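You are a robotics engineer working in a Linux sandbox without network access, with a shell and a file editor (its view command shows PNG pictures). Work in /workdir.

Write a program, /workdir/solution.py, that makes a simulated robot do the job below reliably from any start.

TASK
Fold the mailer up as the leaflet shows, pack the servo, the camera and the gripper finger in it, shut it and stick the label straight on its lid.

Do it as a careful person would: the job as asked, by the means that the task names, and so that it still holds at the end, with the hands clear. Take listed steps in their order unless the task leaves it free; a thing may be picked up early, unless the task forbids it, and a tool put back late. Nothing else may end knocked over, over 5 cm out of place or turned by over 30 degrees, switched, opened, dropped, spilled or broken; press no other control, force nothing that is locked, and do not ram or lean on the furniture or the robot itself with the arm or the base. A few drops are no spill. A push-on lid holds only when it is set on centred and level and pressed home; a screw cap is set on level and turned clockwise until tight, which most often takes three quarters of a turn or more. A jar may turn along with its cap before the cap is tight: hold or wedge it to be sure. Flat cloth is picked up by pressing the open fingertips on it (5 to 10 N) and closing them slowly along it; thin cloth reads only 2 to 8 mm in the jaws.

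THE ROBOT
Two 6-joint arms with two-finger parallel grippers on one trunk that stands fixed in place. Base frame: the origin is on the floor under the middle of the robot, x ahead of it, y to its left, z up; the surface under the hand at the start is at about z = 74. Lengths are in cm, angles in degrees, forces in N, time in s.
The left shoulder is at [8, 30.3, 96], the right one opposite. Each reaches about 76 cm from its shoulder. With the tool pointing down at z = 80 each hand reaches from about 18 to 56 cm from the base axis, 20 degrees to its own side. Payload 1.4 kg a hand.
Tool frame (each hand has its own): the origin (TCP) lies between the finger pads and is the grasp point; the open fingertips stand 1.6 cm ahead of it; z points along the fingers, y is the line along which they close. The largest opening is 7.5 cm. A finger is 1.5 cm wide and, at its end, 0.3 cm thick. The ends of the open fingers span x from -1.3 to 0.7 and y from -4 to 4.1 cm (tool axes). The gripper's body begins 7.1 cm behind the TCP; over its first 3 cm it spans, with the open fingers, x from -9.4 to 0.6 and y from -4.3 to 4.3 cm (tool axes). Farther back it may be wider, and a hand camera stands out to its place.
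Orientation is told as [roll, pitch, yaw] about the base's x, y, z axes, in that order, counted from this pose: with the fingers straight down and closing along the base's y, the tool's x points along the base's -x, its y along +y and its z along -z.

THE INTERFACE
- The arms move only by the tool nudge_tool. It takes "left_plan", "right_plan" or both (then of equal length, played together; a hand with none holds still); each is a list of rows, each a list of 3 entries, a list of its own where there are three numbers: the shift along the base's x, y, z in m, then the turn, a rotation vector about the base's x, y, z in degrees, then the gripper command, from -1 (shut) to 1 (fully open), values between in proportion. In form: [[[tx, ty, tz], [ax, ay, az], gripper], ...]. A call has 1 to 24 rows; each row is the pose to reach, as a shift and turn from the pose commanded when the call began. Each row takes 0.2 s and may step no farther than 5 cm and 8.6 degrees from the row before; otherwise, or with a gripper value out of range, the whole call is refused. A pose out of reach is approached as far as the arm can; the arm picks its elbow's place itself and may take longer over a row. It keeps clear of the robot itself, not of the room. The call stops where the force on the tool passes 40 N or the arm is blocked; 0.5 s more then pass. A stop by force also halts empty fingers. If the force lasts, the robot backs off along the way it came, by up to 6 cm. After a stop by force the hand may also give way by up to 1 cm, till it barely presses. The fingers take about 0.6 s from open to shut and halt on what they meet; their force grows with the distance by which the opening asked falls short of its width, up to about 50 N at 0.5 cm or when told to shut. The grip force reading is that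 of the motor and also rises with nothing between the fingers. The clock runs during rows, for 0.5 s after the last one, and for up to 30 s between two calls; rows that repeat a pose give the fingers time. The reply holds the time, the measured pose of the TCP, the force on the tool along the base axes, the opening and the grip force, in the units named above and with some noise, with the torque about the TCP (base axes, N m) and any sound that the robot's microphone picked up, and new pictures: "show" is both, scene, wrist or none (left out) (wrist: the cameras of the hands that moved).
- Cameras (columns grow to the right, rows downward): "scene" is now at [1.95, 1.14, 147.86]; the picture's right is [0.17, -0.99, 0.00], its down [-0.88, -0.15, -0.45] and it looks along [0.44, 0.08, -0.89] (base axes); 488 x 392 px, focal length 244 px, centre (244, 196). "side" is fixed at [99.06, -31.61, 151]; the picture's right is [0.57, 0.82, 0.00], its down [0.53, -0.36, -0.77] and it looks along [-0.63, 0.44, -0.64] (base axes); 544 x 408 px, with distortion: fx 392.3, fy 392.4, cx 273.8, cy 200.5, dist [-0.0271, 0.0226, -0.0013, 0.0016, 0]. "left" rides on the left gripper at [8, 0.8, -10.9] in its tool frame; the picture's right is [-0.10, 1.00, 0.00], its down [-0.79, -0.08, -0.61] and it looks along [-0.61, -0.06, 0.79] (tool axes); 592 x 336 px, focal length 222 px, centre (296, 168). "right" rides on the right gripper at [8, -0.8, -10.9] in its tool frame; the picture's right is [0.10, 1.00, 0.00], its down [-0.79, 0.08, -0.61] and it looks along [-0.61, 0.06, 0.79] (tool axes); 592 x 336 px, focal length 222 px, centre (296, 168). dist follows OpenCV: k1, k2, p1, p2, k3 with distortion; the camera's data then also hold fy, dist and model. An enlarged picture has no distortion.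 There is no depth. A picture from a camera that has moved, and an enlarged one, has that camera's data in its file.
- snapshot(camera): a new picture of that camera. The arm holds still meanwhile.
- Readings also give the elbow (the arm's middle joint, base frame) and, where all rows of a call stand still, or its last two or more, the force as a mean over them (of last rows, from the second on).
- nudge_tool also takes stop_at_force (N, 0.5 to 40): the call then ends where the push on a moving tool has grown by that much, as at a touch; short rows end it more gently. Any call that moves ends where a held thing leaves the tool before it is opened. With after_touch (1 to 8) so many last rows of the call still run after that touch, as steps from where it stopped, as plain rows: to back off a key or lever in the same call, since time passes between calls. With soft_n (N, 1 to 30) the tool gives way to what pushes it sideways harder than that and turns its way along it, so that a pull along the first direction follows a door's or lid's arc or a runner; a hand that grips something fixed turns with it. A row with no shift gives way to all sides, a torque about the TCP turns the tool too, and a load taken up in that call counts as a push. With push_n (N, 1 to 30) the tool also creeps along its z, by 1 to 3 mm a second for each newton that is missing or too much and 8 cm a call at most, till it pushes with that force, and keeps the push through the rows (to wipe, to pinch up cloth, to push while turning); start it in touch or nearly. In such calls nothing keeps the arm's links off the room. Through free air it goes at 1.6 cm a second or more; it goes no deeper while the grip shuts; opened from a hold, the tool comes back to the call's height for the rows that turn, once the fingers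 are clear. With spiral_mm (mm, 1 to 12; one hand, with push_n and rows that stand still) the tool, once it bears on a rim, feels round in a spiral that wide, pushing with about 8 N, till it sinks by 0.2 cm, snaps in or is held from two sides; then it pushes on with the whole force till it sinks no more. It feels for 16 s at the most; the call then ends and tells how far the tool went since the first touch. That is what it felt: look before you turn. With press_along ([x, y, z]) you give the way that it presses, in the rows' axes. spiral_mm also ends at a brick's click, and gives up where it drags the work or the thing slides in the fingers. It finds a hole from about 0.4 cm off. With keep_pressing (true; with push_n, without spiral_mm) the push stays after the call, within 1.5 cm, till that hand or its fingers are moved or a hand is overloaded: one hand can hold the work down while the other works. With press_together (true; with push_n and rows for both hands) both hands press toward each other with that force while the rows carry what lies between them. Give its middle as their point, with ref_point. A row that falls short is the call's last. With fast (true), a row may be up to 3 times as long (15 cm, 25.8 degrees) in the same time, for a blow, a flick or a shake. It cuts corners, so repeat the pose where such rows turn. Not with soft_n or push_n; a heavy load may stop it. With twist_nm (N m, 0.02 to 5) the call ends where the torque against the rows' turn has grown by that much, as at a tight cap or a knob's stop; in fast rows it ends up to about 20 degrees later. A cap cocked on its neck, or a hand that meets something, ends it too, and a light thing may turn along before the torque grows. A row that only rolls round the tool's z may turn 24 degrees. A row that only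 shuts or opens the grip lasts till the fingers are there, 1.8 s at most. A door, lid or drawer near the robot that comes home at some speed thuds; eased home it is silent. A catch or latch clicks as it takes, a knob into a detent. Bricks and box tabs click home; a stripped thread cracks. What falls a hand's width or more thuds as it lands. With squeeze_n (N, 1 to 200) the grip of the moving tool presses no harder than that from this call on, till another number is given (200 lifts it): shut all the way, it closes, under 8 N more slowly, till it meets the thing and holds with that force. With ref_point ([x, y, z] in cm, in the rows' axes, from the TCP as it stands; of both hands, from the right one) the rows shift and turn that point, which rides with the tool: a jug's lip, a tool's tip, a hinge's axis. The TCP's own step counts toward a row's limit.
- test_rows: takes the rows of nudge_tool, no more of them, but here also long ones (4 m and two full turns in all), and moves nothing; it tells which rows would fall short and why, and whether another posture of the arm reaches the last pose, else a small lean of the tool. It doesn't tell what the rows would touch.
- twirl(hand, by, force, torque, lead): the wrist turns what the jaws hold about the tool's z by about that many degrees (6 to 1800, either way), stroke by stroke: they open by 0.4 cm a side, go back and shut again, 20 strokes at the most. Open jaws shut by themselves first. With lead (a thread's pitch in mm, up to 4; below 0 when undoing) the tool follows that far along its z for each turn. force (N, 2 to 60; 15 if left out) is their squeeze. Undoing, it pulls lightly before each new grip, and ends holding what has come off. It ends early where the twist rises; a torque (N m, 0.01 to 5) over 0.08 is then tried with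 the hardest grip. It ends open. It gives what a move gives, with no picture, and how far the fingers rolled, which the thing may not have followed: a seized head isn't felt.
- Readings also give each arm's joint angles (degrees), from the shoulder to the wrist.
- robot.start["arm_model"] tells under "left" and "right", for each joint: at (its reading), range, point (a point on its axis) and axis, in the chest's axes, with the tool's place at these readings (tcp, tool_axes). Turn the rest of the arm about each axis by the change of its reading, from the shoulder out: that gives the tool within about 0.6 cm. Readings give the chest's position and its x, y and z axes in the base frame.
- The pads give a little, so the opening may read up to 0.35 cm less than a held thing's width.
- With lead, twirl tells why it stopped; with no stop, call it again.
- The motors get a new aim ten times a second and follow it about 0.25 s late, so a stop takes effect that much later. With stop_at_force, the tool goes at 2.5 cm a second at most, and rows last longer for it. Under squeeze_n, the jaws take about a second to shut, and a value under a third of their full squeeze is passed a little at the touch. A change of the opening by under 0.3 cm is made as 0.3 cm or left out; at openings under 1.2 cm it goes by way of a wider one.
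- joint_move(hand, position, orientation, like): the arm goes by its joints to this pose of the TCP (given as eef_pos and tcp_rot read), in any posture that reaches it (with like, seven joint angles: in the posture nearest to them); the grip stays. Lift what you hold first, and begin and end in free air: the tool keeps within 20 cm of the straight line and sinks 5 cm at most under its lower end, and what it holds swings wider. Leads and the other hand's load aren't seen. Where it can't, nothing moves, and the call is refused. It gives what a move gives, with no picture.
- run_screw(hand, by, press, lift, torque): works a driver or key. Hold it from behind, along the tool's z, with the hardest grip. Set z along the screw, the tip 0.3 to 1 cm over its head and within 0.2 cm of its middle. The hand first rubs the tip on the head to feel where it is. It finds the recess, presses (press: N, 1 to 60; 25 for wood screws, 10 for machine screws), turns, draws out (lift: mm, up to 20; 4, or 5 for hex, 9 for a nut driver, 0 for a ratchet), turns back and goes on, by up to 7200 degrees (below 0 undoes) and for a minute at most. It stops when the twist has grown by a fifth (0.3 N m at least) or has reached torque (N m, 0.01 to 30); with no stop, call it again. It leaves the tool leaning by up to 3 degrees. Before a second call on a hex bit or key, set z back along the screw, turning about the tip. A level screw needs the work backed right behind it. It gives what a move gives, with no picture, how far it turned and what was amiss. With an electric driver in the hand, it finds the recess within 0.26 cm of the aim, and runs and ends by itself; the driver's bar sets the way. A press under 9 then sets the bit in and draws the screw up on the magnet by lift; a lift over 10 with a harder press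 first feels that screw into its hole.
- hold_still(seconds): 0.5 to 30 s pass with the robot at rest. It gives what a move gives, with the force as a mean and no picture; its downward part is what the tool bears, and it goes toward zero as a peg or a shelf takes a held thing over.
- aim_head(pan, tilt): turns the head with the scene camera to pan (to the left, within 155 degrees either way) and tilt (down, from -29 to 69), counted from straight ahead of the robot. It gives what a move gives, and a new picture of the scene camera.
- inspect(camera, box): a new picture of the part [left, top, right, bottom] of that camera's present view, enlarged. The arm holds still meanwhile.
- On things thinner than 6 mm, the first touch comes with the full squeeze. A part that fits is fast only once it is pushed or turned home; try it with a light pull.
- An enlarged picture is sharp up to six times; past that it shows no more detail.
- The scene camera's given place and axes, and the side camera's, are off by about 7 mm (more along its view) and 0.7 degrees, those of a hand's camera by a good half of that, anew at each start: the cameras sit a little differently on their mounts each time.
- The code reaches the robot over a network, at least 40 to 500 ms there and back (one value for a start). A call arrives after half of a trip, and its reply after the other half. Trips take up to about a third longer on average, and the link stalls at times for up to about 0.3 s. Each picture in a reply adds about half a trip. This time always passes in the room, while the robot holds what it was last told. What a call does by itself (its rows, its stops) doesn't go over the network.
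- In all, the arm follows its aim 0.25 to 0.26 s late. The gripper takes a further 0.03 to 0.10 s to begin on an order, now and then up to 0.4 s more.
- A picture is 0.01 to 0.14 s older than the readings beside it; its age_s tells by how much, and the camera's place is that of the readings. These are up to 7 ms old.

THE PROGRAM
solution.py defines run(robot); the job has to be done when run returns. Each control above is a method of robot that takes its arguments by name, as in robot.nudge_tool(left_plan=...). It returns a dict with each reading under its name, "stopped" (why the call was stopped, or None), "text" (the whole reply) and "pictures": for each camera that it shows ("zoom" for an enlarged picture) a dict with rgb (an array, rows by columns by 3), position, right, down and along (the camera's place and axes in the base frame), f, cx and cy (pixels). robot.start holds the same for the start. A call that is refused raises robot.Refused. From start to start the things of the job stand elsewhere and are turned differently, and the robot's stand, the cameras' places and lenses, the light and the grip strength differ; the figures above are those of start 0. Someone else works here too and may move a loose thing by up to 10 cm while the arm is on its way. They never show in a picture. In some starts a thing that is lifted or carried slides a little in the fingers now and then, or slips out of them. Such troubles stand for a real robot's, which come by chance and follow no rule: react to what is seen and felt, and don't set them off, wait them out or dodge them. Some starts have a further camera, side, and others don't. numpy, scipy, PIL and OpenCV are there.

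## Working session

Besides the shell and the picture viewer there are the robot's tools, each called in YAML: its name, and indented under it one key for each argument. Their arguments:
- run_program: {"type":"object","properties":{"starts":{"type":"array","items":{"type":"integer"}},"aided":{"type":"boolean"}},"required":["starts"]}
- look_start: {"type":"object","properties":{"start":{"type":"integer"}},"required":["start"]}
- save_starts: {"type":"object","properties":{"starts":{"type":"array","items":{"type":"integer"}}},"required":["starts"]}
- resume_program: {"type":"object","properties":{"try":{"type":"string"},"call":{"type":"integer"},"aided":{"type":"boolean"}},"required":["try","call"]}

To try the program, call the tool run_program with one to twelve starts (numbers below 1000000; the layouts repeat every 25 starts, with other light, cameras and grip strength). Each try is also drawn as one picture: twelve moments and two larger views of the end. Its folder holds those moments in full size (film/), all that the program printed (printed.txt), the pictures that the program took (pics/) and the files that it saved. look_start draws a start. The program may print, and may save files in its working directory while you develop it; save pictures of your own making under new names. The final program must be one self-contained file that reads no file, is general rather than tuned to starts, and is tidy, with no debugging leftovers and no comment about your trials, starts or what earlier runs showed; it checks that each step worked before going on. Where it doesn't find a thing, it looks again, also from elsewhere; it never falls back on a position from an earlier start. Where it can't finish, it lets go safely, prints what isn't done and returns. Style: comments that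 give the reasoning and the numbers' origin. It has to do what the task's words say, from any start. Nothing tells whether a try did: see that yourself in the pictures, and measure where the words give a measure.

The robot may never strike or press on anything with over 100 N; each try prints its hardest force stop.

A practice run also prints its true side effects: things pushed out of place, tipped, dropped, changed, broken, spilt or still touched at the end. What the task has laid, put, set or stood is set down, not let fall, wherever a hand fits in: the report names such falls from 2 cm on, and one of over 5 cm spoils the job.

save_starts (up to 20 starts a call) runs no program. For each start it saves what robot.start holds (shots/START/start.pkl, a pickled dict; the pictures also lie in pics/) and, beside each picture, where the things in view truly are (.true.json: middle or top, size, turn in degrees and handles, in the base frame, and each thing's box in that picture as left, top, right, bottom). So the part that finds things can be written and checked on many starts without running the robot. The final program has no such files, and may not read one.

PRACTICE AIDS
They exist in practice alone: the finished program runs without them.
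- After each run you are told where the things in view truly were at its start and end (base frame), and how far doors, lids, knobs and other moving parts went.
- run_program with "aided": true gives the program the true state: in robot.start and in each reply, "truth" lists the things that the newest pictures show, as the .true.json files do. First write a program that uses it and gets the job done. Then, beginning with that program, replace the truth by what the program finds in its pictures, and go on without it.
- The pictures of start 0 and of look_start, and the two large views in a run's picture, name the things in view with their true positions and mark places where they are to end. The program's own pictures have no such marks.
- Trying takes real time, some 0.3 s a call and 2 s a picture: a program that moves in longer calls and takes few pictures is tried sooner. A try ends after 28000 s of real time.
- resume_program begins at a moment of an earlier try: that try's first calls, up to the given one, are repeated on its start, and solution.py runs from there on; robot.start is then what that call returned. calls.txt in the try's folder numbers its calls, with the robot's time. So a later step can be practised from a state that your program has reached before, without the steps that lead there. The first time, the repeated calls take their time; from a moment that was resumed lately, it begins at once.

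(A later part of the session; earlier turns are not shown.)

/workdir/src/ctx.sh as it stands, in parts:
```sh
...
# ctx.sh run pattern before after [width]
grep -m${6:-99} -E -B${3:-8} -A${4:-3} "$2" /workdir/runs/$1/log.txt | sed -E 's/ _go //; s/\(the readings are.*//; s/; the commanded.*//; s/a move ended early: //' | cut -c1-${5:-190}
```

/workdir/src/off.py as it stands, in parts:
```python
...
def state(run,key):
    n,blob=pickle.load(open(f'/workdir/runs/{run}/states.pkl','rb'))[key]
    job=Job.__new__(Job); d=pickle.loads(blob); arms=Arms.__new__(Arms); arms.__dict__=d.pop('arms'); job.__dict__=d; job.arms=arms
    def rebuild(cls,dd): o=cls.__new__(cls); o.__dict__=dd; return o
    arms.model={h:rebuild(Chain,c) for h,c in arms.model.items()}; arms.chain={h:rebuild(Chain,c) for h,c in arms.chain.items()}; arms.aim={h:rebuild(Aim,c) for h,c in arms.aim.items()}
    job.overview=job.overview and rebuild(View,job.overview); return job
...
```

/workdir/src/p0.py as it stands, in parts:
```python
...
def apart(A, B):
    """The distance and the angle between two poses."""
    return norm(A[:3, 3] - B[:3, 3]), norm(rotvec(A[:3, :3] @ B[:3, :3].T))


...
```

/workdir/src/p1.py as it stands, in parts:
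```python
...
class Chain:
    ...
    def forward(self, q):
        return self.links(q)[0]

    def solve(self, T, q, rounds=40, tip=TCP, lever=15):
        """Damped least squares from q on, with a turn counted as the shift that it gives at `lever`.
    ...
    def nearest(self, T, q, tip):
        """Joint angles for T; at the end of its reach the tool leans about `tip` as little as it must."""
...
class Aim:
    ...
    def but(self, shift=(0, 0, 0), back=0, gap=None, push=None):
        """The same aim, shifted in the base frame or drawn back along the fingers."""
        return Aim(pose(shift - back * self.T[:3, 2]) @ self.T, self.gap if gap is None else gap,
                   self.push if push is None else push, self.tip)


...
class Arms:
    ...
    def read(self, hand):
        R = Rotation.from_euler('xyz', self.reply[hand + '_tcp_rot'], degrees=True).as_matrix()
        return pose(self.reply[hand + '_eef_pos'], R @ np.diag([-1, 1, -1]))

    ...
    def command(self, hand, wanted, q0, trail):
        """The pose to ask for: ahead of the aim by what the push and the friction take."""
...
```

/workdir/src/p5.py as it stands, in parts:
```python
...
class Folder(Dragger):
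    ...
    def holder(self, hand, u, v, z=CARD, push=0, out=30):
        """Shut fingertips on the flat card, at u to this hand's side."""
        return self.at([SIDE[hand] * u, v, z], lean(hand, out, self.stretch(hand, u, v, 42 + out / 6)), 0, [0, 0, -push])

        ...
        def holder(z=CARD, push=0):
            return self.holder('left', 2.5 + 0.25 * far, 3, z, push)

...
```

```bash
cd /workdir; for r in 152 155 158 160 161 163 164 165 166 167 171 172; do echo "### $r"; awk '/=== 4,0/{p=1;n=0} /=== 5,0/{p=0} p{n++; if(n==3||n==5||n==6||n==7)print}' runs/088_start$r/log.txt | sed -E 's/ _go //; s/\(the readings are.*//; s/; the commanded.*//; s/a move ended early: //; s/ g00//; s/ g2.0.//' | grep -v "^FAILED\|^===" | cut -c1-150; done
```

```text
### 152
118 LOOK [ 45.8   2.1 -89.5] err [-0.5 -0.2  0.5] n 155  {'F': 1}
120   l[-4.2,2.5,-0.1] e[-0.2,-0.5,-0.4] F[0,-1,20] r[2.3,-14.3,0.1] e[0.1,-0.1,0.1] F[0,-1,7]  
121   l[-3.9,1.7,-0.3] e[0.1,-1.3,-0.5] F[1,11,19] r[2.3,-12.0,0.2] e[0.1,0.8,0.2] F[0,-13,2] g2.11  
124   l[-3.3,2.6,0.7] e[0,0,0] F[0,0,0] r[2.4,-11.5,0.3] e[0,0,0] F[1,0,0]  stopped in row 3 (left hand): the force on the tool passed its limit at 40
133 LOOK [ 46.    2.1 -88.1] err [-0.5 -0.2 -0.1] n 154  {'F': 1}
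135   l[-4.2,2.7,-0.1] e[-0.2,-0.3,-0.4] F[0,1,21] r[2.4,-14.5,0.1] e[0.2,-0.3,0.1] F[1,-2,5]  
136   l[-4.0,2.0,-0.2] e[0,-1.0,-0.5] F[1,12,19] r[2.3,-12.0,0.2] e[0.1,0.8,0.2] F[3,-14,3] g2.11  
137   l[-4.1,2.0,-0.3] e[-0.1,-1.0,-0.6] F[-1,8,21] r[1.2,-5.8,4.7] e[-1.0,6.4,2.0] F[-1,3,-1]  MAI(46.8,2.3,0.1,-87) 
153 LOOK [ 46.3   2.1 -86.6] err [-0.5 -0.1  0.4] n 156  {'F': 4}
155   l[-4.3,2.6,-0.1] e[-0.3,-0.4,-0.4] F[-1,-1,21] r[2.4,-14.5,0.1] e[0.2,-0.3,0.1] F[0,0,5]  F=0 
156   l[-4.2,1.9,-0.3] e[-0.2,-1.1,-0.6] F[-1,11,19] r[2.3,-12.0,0.2] e[0.1,0.8,0.2] F[0,-13,3] g2.11  
157   l[-4.3,1.9,-0.3] e[-0.2,-1.1,-0.6] F[-1,9,21] r[2.7,-11.1,2.7] e[0.5,1.1,-0.1] F[2,-10,-1]  MAI(47.2,2.2,0.1,-85) F=22 
### 155
87 LOOK [ 40.2   8.9 -90.5] err [-0.2  0.  -0.5] n 139  {'F': 0}
89   l[-2.9,2.5,0.1] e[-0.3,-0.5,-0.2] F[0,-1,21] r[2.5,-14.3,0.3] e[0.3,-0.1,0.3] F[1,0,5] g1.98  
90   l[-2.9,1.8,-0.1] e[-0.4,-1.2,-0.4] F[-1,10,22] r[2.5,-11.7,0.5] e[0.3,1.1,0.5] F[2,-13,2] g2.11  
91   l[-2.9,1.8,-0.1] e[-0.4,-1.2,-0.3] F[-1,7,22] r[2.5,-11.5,2.4] e[0.3,0.8,-0.4] F[0,-10,-1]  F=15 
107 LOOK [ 40.2   8.9 -90.4] err [-0.2 -0.  -0.4] n 138  {'F': 2}
109   l[-2.7,2.4,0.1] e[-0.2,-0.6,-0.2] F[0,-2,21] r[2.4,-14.3,0.3] e[0.2,-0.1,0.3] F[0,0,5] g1.98  
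110   l[-2.7,1.7,0] e[-0.2,-1.3,-0.3] F[-2,10,22] r[2.6,-11.7,0.5] e[0.4,1.1,0.5] F[4,-13,3] g2.11  
111   l[-2.7,1.7,0] e[-0.2,-1.3,-0.3] F[-1,9,22] r[2.5,-11.4,2.4] e[0.3,0.8,-0.4] F[0,-10,-3]  F=15 
127 LOOK [ 40.2   8.9 -90.3] err [-0.3 -0.  -0.3] n 137  {'F': 1}
129   l[-2.9,2.6,0.1] e[-0.3,-0.4,-0.2] F[0,-1,20] r[2.1,-14.3,0.3] e[-0.1,-0.1,0.3] F[0,0,6] g1.98  
130   l[-2.9,1.9,-0.1] e[-0.4,-1.1,-0.3] F[-2,10,20] r[2.4,-11.7,0.5] e[0.2,1.1,0.5] F[1,-13,3] g2.11  
131   l[-2.9,2.0,-0.1] e[-0.4,-1.0,-0.3] F[-2,8,22] r[2.4,-11.4,2.6] e[0.2,0.8,-0.2] F[-2,-10,-2]  F=17 
### 158
105 LOOK [ 40.1  -4.1 -90.7] err [ 0.3 -0.1  0.3] n 162  {'F': 0}
107   l[-3.1,2.3,0.1] e[-0.6,-0.7,-0.1] F[-2,-1,23] r[2.5,-14.4,0] e[0.3,-0.2,0] F[0,0,3] g1.99  
108   l[-3.4,1.7,0] e[-0.8,-1.3,-0.3] F[-1,10,22] r[2.3,-12.2,0.1] e[0.1,0.6,0.1] F[1,-13,2] g2.11  
109   l[-3.3,1.7,0] e[-0.8,-1.3,-0.3] F[-4,7,23] r[0.4,-5.7,5.0] e[-1.8,6.5,2.2] F[1,-1,-1] g1.99  F=3 
### 160
81 LOOK [ 39.8   6.9 -89.4] err [-0.1 -0.2 -0.4] n 139  {'F': 0}
83   l[-2.6,2.7,0] e[-0.1,-0.3,-0.3] F[1,0,21] r[2.4,-14.4,0.1] e[0.2,-0.2,0.1] F[1,0,6]  
84   l[-2.4,1.9,-0.2] e[0.1,-1.1,-0.5] F[0,9,20] r[2.1,-11.9,0.2] e[-0.1,0.9,0.2] F[0,-14,3] g2.11  
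85   l[-2.4,2.0,-0.1] e[0.1,-1.0,-0.4] F[0,9,19] r[2.1,-11.6,2.4] e[-0.1,0.6,-0.3] F[0,-10,-3]  F=19 
### 161
115 LOOK [ 39.2  -4.1 -90.9] err [-0.1  0.2  0.1] n 163  {'F': 1}
117   l[-2.8,2.7,0] e[-0.3,-0.3,-0.3] F[0,-1,20] r[2.4,-14.5,0] e[0.2,-0.3,0] F[0,0,5] g1.99  
120   l[-2.0,2.6,0.7] e[0,0,0] F[0,-1,0] r[1.9,-12.0,0.1] e[0,0,0] F[0,0,-1] g1.99  stopped in row 12 (left hand): the arm was blocked (hand on someth
129 LOOK [ 39.2  -4.  -91.1] err [-0.   0.2 -0.1] n 165  {'F': 1}
131   l[-2.8,2.5,-0.1] e[-0.3,-0.5,-0.3] F[0,-1,21] r[2.4,-14.3,-0.1] e[0.2,-0.1,-0.1] F[0,-1,4] g1.99  
134   l[-2.0,2.3,0.6] e[0,0,0] F[0,0,1] r[2.0,-11.9,0.1] e[0,0,0] F[0,0,0] g1.99  stopped in row 12 (left hand): the arm was blocked (hand on somethin
143 LOOK [ 39.1  -4.  -91.4] err [-0.1  0.2  0.6] n 164  {'F': 2}
145   l[-2.9,2.7,-0.1] e[-0.4,-0.3,-0.3] F[-1,1,21] r[2.5,-14.5,0] e[0.3,-0.3,0] F[0,0,4] g1.99  
146   l[-2.8,1.8,-0.2] e[-0.3,-1.2,-0.5] F[-1,10,21] r[1.9,-12.3,0] e[-0.3,0.5,0] F[1,-14,0] g2.11  
147   l[-2.9,2.0,-0.2] e[-0.4,-1.0,-0.5] F[-1,8,22] r[2.1,-11.7,2.9] e[-0.1,0.5,0.1] F[1,-10,-1]  F=26 
### 163
112 LOOK [ 40.1   0.5 -89.4] err [-0.1 -0.1 -0.4] n 154  {'F': 0}
114   l[-2.9,2.5,0.1] e[-0.4,-0.5,-0.2] F[-1,0,24] r[2.5,-14.5,0.2] e[0.3,-0.3,0.2] F[1,0,6] g1.99  
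115   l[-2.8,1.7,0] e[-0.3,-1.3,-0.3] F[-2,9,21] r[2.5,-12.1,0.3] e[0.3,0.7,0.3] F[1,-13,4] g2.10  
118   l[-2.5,2.6,0.5] e[0,0,0] F[0,3,2] r[2.4,-11.1,2.5] e[0.1,0.1,0] F[0,-1,0] g1.99  right hand out of reach, approached as far as the arm can: row 
127 LOOK [ 40.1   0.4 -89.3] err [-0.1 -0.1 -0.3] n 155  {'F': 1}
129   l[-2.9,2.6,0.1] e[-0.3,-0.4,-0.2] F[-1,-1,22] r[2.3,-14.4,0.2] e[0.1,-0.2,0.2] F[0,0,5] g1.99  
130   l[-2.8,1.8,0] e[-0.3,-1.2,-0.3] F[-1,10,22] r[2.4,-12.1,0.3] e[0.2,0.7,0.3] F[0,-13,3] g2.10  
131   l[-2.8,1.9,0] e[-0.3,-1.1,-0.3] F[-2,8,21] r[2.4,-11.8,2.5] e[0.2,0.5,-0.3] F[0,-10,-2]  F=18 
### 164
81 LOOK [ 40.2   0.1 -89.5] err [-0.5 -0.2 -0.5] n 159  {'F': 0}
83   l[-2.8,2.6,0] e[-0.3,-0.4,-0.3] F[1,1,21] r[2.7,-14.7,0.2] e[0.5,-0.5,0.2] F[2,-1,5] g1.99  
86   l[-1.9,2.8,0.7] e[0,0.1,0] F[0,1,0] r[2.6,-11.9,0.5] e[0,0,0] F[0,1,0] g1.99  stopped in row 12 (left hand): the arm was blocked (hand on somethi
95 LOOK [ 40.3   0.1 -89.6] err [-0.6 -0.2 -0.6] n 158  {'F': 1}
97   l[-2.8,2.5,0] e[-0.2,-0.5,-0.2] F[0,0,21] r[2.5,-14.5,0.2] e[0.3,-0.3,0.2] F[1,-1,5] g1.99  
98   l[-2.4,1.6,-0.1] e[0.1,-1.4,-0.4] F[-1,11,21] r[2.5,-12.3,0.2] e[0.3,0.5,0.2] F[3,-15,4] g2.11  
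99   l[-2.5,1.7,-0.1] e[0,-1.3,-0.4] F[1,8,20] r[2.5,-11.8,2.8] e[0.3,0.4,0] F[1,-10,-2]  F=21 
### 165
94 LOOK [ 40.   -1.8 -91.4] err [0.1 0.1 0.6] n 156  {'F': 0}
96   l[-3.2,2.5,0.1] e[-0.6,-0.5,-0.2] F[0,1,22] r[2.5,-14.4,0.1] e[0.3,-0.2,0.1] F[-1,0,5]  
97   l[-3.3,1.8,0] e[-0.8,-1.2,-0.3] F[-2,9,22] r[2.3,-12.2,0.2] e[0.1,0.6,0.2] F[0,-13,3] g2.10  
98   l[-3.3,1.9,0] e[-0.8,-1.1,-0.3] F[-3,8,23] r[2.4,-11.8,2.7] e[0.2,0.4,0] F[0,-9,-1]  F=22 
### 166
100 LOOK [ 45.4   1.8 -90.7] err [-0.6 -0.1  0.3] n 151  {'F': 0}
102   l[-4.2,2.3,-0.2] e[-0.4,-0.7,-0.4] F[0,-1,20] r[2.5,-14.4,0.3] e[0.3,-0.2,0.3] F[0,-1,5]  
103   l[-3.9,1.6,-0.3] e[0,-1.4,-0.6] F[-1,10,19] r[2.6,-12.0,0.5] e[0.4,0.8,0.5] F[2,-14,4] g2.11  
104   l[-4.0,1.6,-0.3] e[-0.1,-1.4,-0.6] F[0,6,20] r[1.6,-6.8,3.9] e[-0.6,5.5,1.1] F[-1,2,0]  MAI(46.3,1.9,0.1,-89) 
120 LOOK [ 45.7   1.8 -89.4] err [-0.6  0.  -0.4] n 154  {'F': 2}
122   l[-4.1,2.5,-0.1] e[-0.2,-0.5,-0.4] F[-1,2,21] r[2.3,-14.4,0.3] e[0.1,-0.2,0.3] F[1,0,6]  
125   l[-3.5,2.5,0.7] e[0,0,0] F[-1,-1,0] r[2.4,-11.6,0.7] e[0,0,0] F[-1,0,1]  stopped in row 12 (left hand): the arm was blocked (hand on something o
134 LOOK [ 45.8   1.7 -89.2] err [-0.6  0.  -0.2] n 155  {'F': 1}
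136   l[-4.1,2.6,-0.1] e[-0.1,-0.4,-0.4] F[-1,0,21] r[2.4,-14.4,0.2] e[0.2,-0.2,0.2] F[0,0,5]  
139   l[-3.6,2.7,0.6] e[0,0,0] F[-1,-1,0] r[2.5,-11.6,0.7] e[0,0,0] F[-1,0,0]  stopped in row 12 (left hand): the arm was blocked (hand on something o
### 167
113 LOOK [ 41.1  -5.4 -94.2] err [ 0.1 -0.  -0.2] n 158  {'F': 0}
115   l[-3.4,2.6,0.1] e[-0.6,-0.4,-0.2] F[-2,-1,23] r[2.4,-14.5,0] e[0.2,-0.3,0] F[1,0,4]  
118   l[-2.8,3.1,0.6] e[0,0,0] F[0,0,0] r[2.4,-12.0,0.3] e[0,0,0] F[-1,1,1]  stopped in row 12 (left hand): the arm was blocked (hand on something out
127 LOOK [ 41.   -5.6 -94.2] err [ 0.1 -0.1 -0.2] n 160  {'F': 0}
129   l[-3.4,2.1,0] e[-0.7,-0.9,-0.3] F[-1,1,22] r[2.6,-14.6,0] e[0.4,-0.4,0] F[1,-1,4]  
132   l[-2.6,2.7,0.6] e[0,0,0] F[-1,-1,1] r[2.5,-11.9,0.3] e[0,0,0] F[-1,1,0]  MAI(40.9,-5.7,0.2,-94) stopped in row 12 (left hand): the arm was block
141 LOOK [ 41.   -5.6 -94.2] err [ 0.1 -0.  -0.2] n 159  {'F': 1}
143   l[-3.3,2.4,0.1] e[-0.5,-0.6,-0.2] F[-2,-1,23] r[2.4,-14.5,0] e[0.2,-0.3,0] F[0,0,4]  
146   l[-2.7,2.9,0.6] e[0,0,0] F[0,1,0] r[2.3,-11.8,0.3] e[0,0,0] F[0,1,1]  stopped in row 12 (left hand): the arm was blocked (hand on something outs
### 171
151 LOOK [ 40.2  -1.1 -91.2] err [-0.5  0.2 -0.2] n 152  {'F': 0}
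153   l[-2.9,2.6,0] e[-0.4,-0.4,-0.3] F[-1,0,22] r[2.4,-14.4,0] e[0.2,-0.2,0] F[1,0,4]  
154   l[-3.0,1.8,-0.2] e[-0.5,-1.2,-0.5] F[-1,10,20] r[2.3,-12.3,0.1] e[0.1,0.5,0.1] F[2,-15,4] g2.11  
155   l[-3.1,2.0,-0.2] e[-0.5,-1.0,-0.5] F[-1,8,22] r[2.5,-11.6,2.8] e[0.3,0.7,0] F[1,-9,-2]  MAI(40.9,-1.4,0.1,-90) F=23 
### 172
125 LOOK [ 40.8   9.6 -89.2] err [-0.4 -0.2 -0.2] n 143  {'F': 0}
127   l[-3.0,2.6,0.1] e[-0.3,-0.4,-0.2] F[-1,0,22] r[2.3,-14.3,0.2] e[0.1,-0.1,0.2] F[0,-1,4]  
128   l[-3.0,2.0,0] e[-0.3,-1.0,-0.3] F[-2,11,22] r[2.4,-11.7,0.4] e[0.2,1.1,0.4] F[2,-13,2] g2.11  
129   l[-3.0,2.0,0] e[-0.3,-1.0,-0.2] F[-1,8,21] r[2.3,-11.5,2.4] e[0.1,0.8,-0.4] F[1,-10,-2]  F=16 
145 LOOK [ 40.9   9.5 -89.1] err [-0.3 -0.3 -0.1] n 144  {'F': 2}
147   l[-2.9,2.4,0.1] e[-0.2,-0.6,-0.1] F[-1,1,22] r[2.2,-14.2,0.2] e[0,0,0.2] F[0,-1,5]  
148   l[-3.0,1.7,0] e[-0.2,-1.3,-0.2] F[-1,10,21] r[2.3,-11.7,0.4] e[0.1,1.1,0.4] F[1,-12,2] g2.11  
149   l[-3.0,1.7,0] e[-0.3,-1.3,-0.3] F[-1,6,21] r[2.3,-11.4,2.7] e[0.1,0.8,-0.1] F[-2,-8,-1]  F=19 
```

```bash
cd /workdir/src; cat > /tmp/lag.py <<'E'
exec(open('/workdir/src/off.py').read())
for r,res in ((152,'ok'),(155,'ok'),(158,'ok'),(160,'ok'),(161,'2/3'),(163,'ok'),(164,'1/2'),(165,'ok'),(166,'2/3'),(167,'3/3'),(171,'ok'),(172,'ok')):
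    J=state(f'088_start{r}',(4,0)); far=max(0,J.M[0,3]-40); o=[]
    for press,lean_ in ((20,11.2),(17,8)):
        a=J.holder('left',2.5+.25*far,3,push=press); a=a.but(push=a.push-lean_*J.M[:3,1]); c=J.arms.chain['left']; q=c.nearest(a.T,c.solve(a.T,c.at,100)[0],a.tip)
        T=J.arms.command('left',a,q,np.zeros(6))[0]; m=J.arms.model['left']; q2=m.solve(T,q)[0]
        o+=[(q2-q).round(1),round(apart(T,m.forward(q))[0],1),round(apart(T,m.forward(q))[1],1)]
    print(r,res,*o)
E
python3 /tmp/lag.py; cd ..; grep -h -o "stopped in row.*blocked.*" runs/088_start167/calls.txt runs/088_start167/printed.txt | head -2; tail -3 runs/088_start167/calls.txt | cut -c1-300; awk '/=== 7,0/{p=1} p{n++; if(n>3&&n<16)print}' runs/088_start161/log.txt | sed -E 's/ _go //' | cut -c1-150
```

```text
152 ok [ 1.9  7.6  5.6 13.9  6.5 -2.4] 14.3 27.2 [ 1.4  6.6  4.7 10.5  6.4 -2.1] 11.9 21.9
155 ok [ 1.5  7.2  5.7 12.8  8.4 -2.5] 12.9 26.2 [ 1.1  5.9  4.4  8.9  7.5 -2.1] 10.2 19.9
158 ok [ 2.3  7.6  5.8 17.   2.9 -2.1] 15.4 30.1 [ 1.8  6.8  5.  14.   3.6 -2. ] 13.5 25.7
160 ok [ 1.7  6.9  5.7 13.7  7.4 -2.5] 13.5 26.6 [ 1.2  5.7  4.4  9.7  6.8 -2.1] 10.6 20.3
161 2/3 [ 2.4  7.6  5.8 15.4  4.9 -2.5] 14.9 28.5 [ 1.7  6.4  4.7 11.6  5.1 -2.1] 12.2 22.6
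163 ok [ 2.3  7.6  5.8 14.8  5.7 -2.5] 14.4 28.2 [ 1.7  6.3  4.6 11.   5.7 -2.1] 11.7 22.1
164 1/2 [ 2.2  7.5  5.9 15.2  5.8 -2.5] 14.8 28.5 [ 1.6  6.2  4.6 11.1  5.6 -2.1] 11.8 22.0
165 ok [ 2.2  7.6  5.7 15.3  4.9 -2.3] 14.4 28.5 [ 1.6  6.6  4.8 11.9  5.2 -2.1] 12.3 23.4
166 2/3 [ 1.9  7.6  5.6 13.7  6.7 -2.4] 14.2 27.0 [ 1.4  6.5  4.6 10.3  6.5 -2.1] 11.9 21.7
167 3/3 [ 2.2  7.6  5.7 16.9  3.1 -2.1] 15.4 29.8 [ 1.7  7.   5.1 14.2  3.8 -2. ] 13.8 25.9
171 ok [ 2.1  7.6  5.7 14.4  5.9 -2.4] 14.0 27.5 [ 1.5  6.5  4.6 10.8  5.9 -2.1] 11.7 22.1
172 ok [ 1.5  7.2  5.7 12.8  8.4 -2.5] 12.9 26.3 [ 1.1  5.9  4.4  8.9  7.5 -2.1] 10.2 20.0
stopped in row 12 (left hand): the arm was blocked (hand on something outside); the commanded pose is now the measured one')
144 272.4 s nudge_tool
145 273.3 s joint_move
146 274.1 s joint_move
187   l[-17.5,9.2,11.1] e[0,0.2,0.1] F[-1,-2,0] g1.99 r[9.1,4.9,12.1] e[0.1,-0.1,0.1] F[0,2,0] g00  
188 LOOK [ 39.   -3.9 -92.2] err [-0.1  0.2 -0.2] n 255  {'Lbe': 0}
189   l[-16.7,9.0,1.3] e[0.1,0,0.1] F[0,-1,1] g1.99 r[2.7,4.8,1.5] e[0.2,-0.2,0] F[1,-1,1] g00  
190   l[-16.8,8.6,0.1] e[0,-0.4,0.1] F[-1,1,6] g1.99 r[3.1,4.8,0.2] e[0.6,-0.2,-0.1] F[1,0,20] g00  
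191   l[-14.5,8.9,0.3] e[0.5,-0.1,0.2] F[-10,-1,2] g2.08 r[2.8,4.6,0.3] e[0.3,-0.4,0] F[9,-1,20] g00  
192   l[-11.2,8.8,4.2] e[2.0,-0.2,-0.2] F[1,1,0] g1.99 r[3.0,4.7,0.2] e[0.5,-0.3,0] F[4,1,21] g00  
193   l[-17.0,8.8,3.2] e[0,-0.2,-0.2] F[1,3,0] g1.99 r[3.0,4.7,0.2] e[0.5,-0.3,-0.1] F[1,0,21] g00  
194   l[-16.5,9.0,0.4] e[0,0,0.1] F[1,1,0] g00 r[2.9,4.8,0.3] e[0.4,-0.2,0] F[2,-1,11] g00  
195   l[-10.7,9.1,3.8] e[1.1,0.1,0.1] F[0,0,0] g00 r[2.8,4.8,0.3] e[0.3,-0.2,0] F[2,0,11] g00  
196   l[-5.5,8.6,0.6] e[-0.2,-0.4,-0.7] F[-1,-2,0] g00 r[2.9,4.8,0.3] e[0.4,-0.2,0] F[1,0,12] g00  
197   l[-10.8,8.9,4.2] e[0,-0.1,-0.2] F[0,3,-1] g00 r[2.9,4.8,0.3] e[0.4,-0.2,0] F[2,-1,11] g00  
198   l[-19.9,8.9,11.8] e[0.1,-0.1,-0.3] F[1,2,-1] g00 r[12.2,3.0,11.9] e[0.2,0,-0.1] F[0,0,0] g00  
```

```bash
cd /workdir; for r in 152 155 158 160 161 163 164 165 171 172; do echo "### $r"; awk '/=== [78],0/{p=1;n=0} /=== 9,0/{p=0} p{n++; if(n==8||n==9||n==10||n==12)print}' runs/088_start$r/log.txt | sed -E 's/ _go //; s/ g00//g; s/ g[12].[09].//' | grep -v "^FAILED\|^===" | python3 -c "
import sys,re
for l in sys.stdin:
    m=re.findall(r'[lr]\[[^ ]*\] e\[[^ ]*\] F\[[^ ]*\]',l); m=[x for x in m if abs(float(x[2:].split(',')[0]))>8]
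    print(*m,*re.findall(r'[LR]be=\S+|MAI\S+',l),end=' | ' if not m or not 2.9<float(m[0].split(']')[0].split(',')[2])<4.9 or abs(float(m[0][2:].split(',')[0]))>16 else ' | ')
print()" | sed 's/ | \([lr]\[-\?1[45]\.[0-9],[0-9.]*,-\?0\)/\n\1/g'; done
```

```text
### 152
l[-14.7,8.9,0.2] e[0.3,-0.1,0.2] F[-11,-1,1] | l[-13.6,8.9,4.2] e[-0.4,-0.1,-0.2] F[-4,-1,0] Lbe=43 | l[-17.0,8.9,3.1] e[0,-0.1,-0.3] F[0,4,-1] Lbe=17 | l[-12.0,9.1,4.0] e[-0.2,0.1,0.4] F[-2,0,1] Lbe=67
r[14.8,8.9,0.2] e[-0.2,-0.1,0.1] F[11,-2,4] | r[13.6,9.0,4.2] e[0.4,0,-0.2] F[3,1,1] Rbe=44 | r[16.9,9.0,3.2] e[-0.1,0,-0.2] F[0,2,0] Rbe=18 | r[12.0,9.0,4.1] e[0.2,0,0.4] F[1,0,1] Rbe=68 | 
### 155
l[-14.9,8.9,0.1] e[0.1,-0.1,0.1] F[-11,0,3] | l[-13.3,9.0,4.5] e[-0.1,0,0.1] F[-3,2,1] Lbe=49 | l[-17.2,9.0,3.4] e[-0.2,0,0.1] F[0,-1,0] Lbe=20 | l[-11.7,8.9,3.7] e[0.1,-0.1,0.1] F[-2,-1,0] Lbe=72
r[14.4,9.1,0.4] e[-0.6,0.1,0.3] F[11,-3,3] | r[13.5,9.1,4.1] e[0.4,0.1,-0.3] F[3,0,2] Rbe=39 | r[17.1,8.8,3.0] e[0.1,-0.2,-0.4] F[-2,3,0] Rbe=15 | r[12.0,9.1,4.1] e[0.2,0.1,0.4] F[3,-1,2] Rbe=64 | 
### 158
l[-14.8,8.6,0.2] e[0.2,-0.4,0] F[-9,0,3] | l[-13.5,8.7,4.1] e[-0.3,-0.3,-0.3] F[-3,0,0] Lbe=43 | l[-17.1,8.9,3.1] e[-0.1,-0.1,-0.3] F[1,0,0] Lbe=17 | l[-12.0,9.2,4.2] e[-0.2,0.2,0.5] F[-2,1,1] Lbe=66
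r[14.7,8.9,0.2] e[-0.3,-0.1,0.2] F[10,-1,3] | r[11.7,9.0,4.2] e[-1.5,0,-0.1] F[0,0,0] Rbe=11 | r[17.2,8.6,3.1] e[0.2,-0.4,-0.2] F[0,-2,1] | r[12.5,8.9,4.2] e[0.7,-0.1,0.6] F[4,-1,2] Rbe=60 | 
### 160
l[-14.6,9.2,0.2] e[0.4,0.2,0.2] F[-9,-2,3] | l[-13.3,9.3,4.3] e[-0.1,0.3,0] F[-3,-1,0] Lbe=46 | l[-17.1,8.9,3.1] e[-0.1,-0.1,-0.2] F[1,2,0] Lbe=18 | l[-11.7,9.1,3.9] e[0.1,0.1,0.3] F[-2,-1,0] Lbe=70
r[14.6,8.8,0.3] e[-0.4,-0.2,0.2] F[10,-1,3] | r[13.6,8.9,4.0] e[0.4,-0.1,-0.4] F[4,0,1] Rbe=40 | r[17.0,8.9,3.2] e[0,-0.1,-0.2] F[-1,2,0] Rbe=16 | r[12.8,8.7,3.7] e[1.0,-0.3,0] F[4,-2,3] Rbe=56 | 
### 161
l[-14.5,8.9,0.3] e[0.5,-0.1,0.2] F[-10,-1,2] | l[-11.2,8.8,4.2] e[2.0,-0.2,-0.2] F[1,1,0] | l[-17.0,8.8,3.2] e[0,-0.2,-0.2] F[1,3,0] | l[-10.7,9.1,3.8] e[1.1,0.1,0.1] F[0,0,0]
l[-14.5,9.0,0.3] e[0.5,0,0.2] F[-10,0,3] | l[-11.3,8.8,4.2] e[1.9,-0.2,-0.2] F[0,1,-1] | l[-17.1,8.9,3.1] e[-0.1,-0.1,-0.2] F[1,3,-1] | l[-10.8,9.0,3.7] e[1.0,0,0] F[-1,-3,0]
l[-14.6,9.0,0.2] e[0.4,0,0.2] F[-11,-4,2] | l[-11.3,8.8,4.2] e[1.8,-0.2,-0.2] F[-1,-2,-1] | l[-17.0,8.8,3.1] e[0,-0.2,-0.3] F[1,3,-1] | l[-10.7,9.3,3.9] e[1.1,0.3,0.3] F[-1,0,0] | 
### 163
l[-14.9,8.8,0.2] e[0.1,-0.2,0.2] F[-10,-3,4] | l[-13.8,8.9,4.1] e[-0.6,-0.1,-0.3] F[-4,0,0] Lbe=42 | l[-17.0,8.9,3.2] e[0,-0.1,-0.2] F[1,2,0] Lbe=17 | l[-12.2,9.0,4.0] e[-0.4,0,0.3] F[-3,0,1] Lbe=67
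r[14.7,9.4,0.3] e[-0.3,0.4,0.2] F[10,-2,3] | r[13.4,9.5,4.2] e[0.2,0.5,-0.1] F[3,1,1] Rbe=44 | r[17.0,9.2,3.0] e[0,0.2,-0.3] F[0,2,0] Rbe=17 | r[12.0,9.4,4.0] e[0.2,0.4,0.4] F[2,0,1] Rbe=67 | 
### 164
l[-14.7,8.8,0.3] e[0.3,-0.2,0.2] F[-10,-3,3] | l[-13.4,8.9,4.3] e[-0.2,-0.1,0] F[-4,-1,1] Lbe=45 | l[-17.1,8.8,3.1] e[-0.1,-0.2,-0.2] F[1,3,0] Lbe=18 | l[-11.9,9.0,4.1] e[-0.1,0,0.5] F[-2,0,0] Lbe=67
r[14.7,9.0,0.3] e[-0.3,0,0.2] F[9,0,4] | r[13.4,9.1,4.3] e[0.2,0.1,0] F[4,1,0] Rbe=45 | r[16.9,8.8,3.1] e[-0.1,-0.2,-0.3] F[0,5,-1] Rbe=18 | r[11.5,9.0,4.1] e[-0.3,0,0.4] F[2,-2,1] Rbe=73 | 
### 165
l[-14.7,8.8,0.2] e[0.3,-0.2,0.1] F[-11,-3,2] | l[-13.3,8.8,4.3] e[-0.1,-0.2,-0.1] F[-2,-1,1] Lbe=46 | l[-17.1,8.8,3.3] e[-0.1,-0.2,-0.1] F[1,0,0] Lbe=19 | l[-11.8,8.9,4.1] e[0,-0.1,0.4] F[-1,-1,0] Lbe=68
r[14.8,8.9,0.2] e[-0.2,-0.1,0.2] F[10,1,4] | r[13.5,9.0,4.2] e[0.3,0,-0.1] F[3,-1,1] Rbe=44 | r[17.0,8.9,3.1] e[0,-0.1,-0.2] F[-1,3,-1] Rbe=18 | r[11.8,8.9,4.0] e[0,-0.1,0.4] F[3,-1,0] Rbe=69 | 
### 171
l[-14.6,8.7,0.2] e[0.4,-0.3,0.1] F[-10,-2,3] | l[-13.5,8.8,4.0] e[-0.3,-0.2,-0.4] F[-3,0,1] Lbe=41 | l[-17.1,8.8,3.2] e[-0.1,-0.2,-0.2] F[1,2,0] Lbe=16 | l[-12.2,8.9,4.0] e[-0.4,-0.1,0.3] F[-2,0,0] Lbe=64
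r[14.8,8.9,0.2] e[-0.2,-0.1,0.2] F[10,-2,3] | r[13.5,9.0,4.2] e[0.4,0,-0.1] F[4,-1,0] Rbe=44 | r[16.9,8.9,3.1] e[-0.1,-0.1,-0.3] F[0,-2,0] Rbe=18 | r[11.7,9.0,4.0] e[-0.1,0,0.4] F[2,0,1] Rbe=72 | 
### 172
l[-14.8,9.0,0.1] e[0.2,0,0.1] F[-11,0,4] | l[-13.4,9.0,4.3] e[-0.3,0,0] F[-3,0,1] Lbe=46 | l[-17.1,9.1,3.5] e[-0.1,0.1,0.2] F[0,-3,0] Lbe=18 | l[-11.8,8.8,3.9] e[0,-0.2,0.3] F[-2,-1,1] Lbe=70
r[14.4,9.0,0.3] e[-0.6,0,0.2] F[11,-3,3] | r[13.5,9.0,4.1] e[0.3,0,-0.4] F[4,0,1] Rbe=40 | r[17.0,8.9,3.2] e[0,-0.1,-0.3] F[-1,2,0] Rbe=15 | r[12.3,9.2,4.0] e[0.5,0.2,0.3] F[4,-2,3] Rbe=60 | 
```

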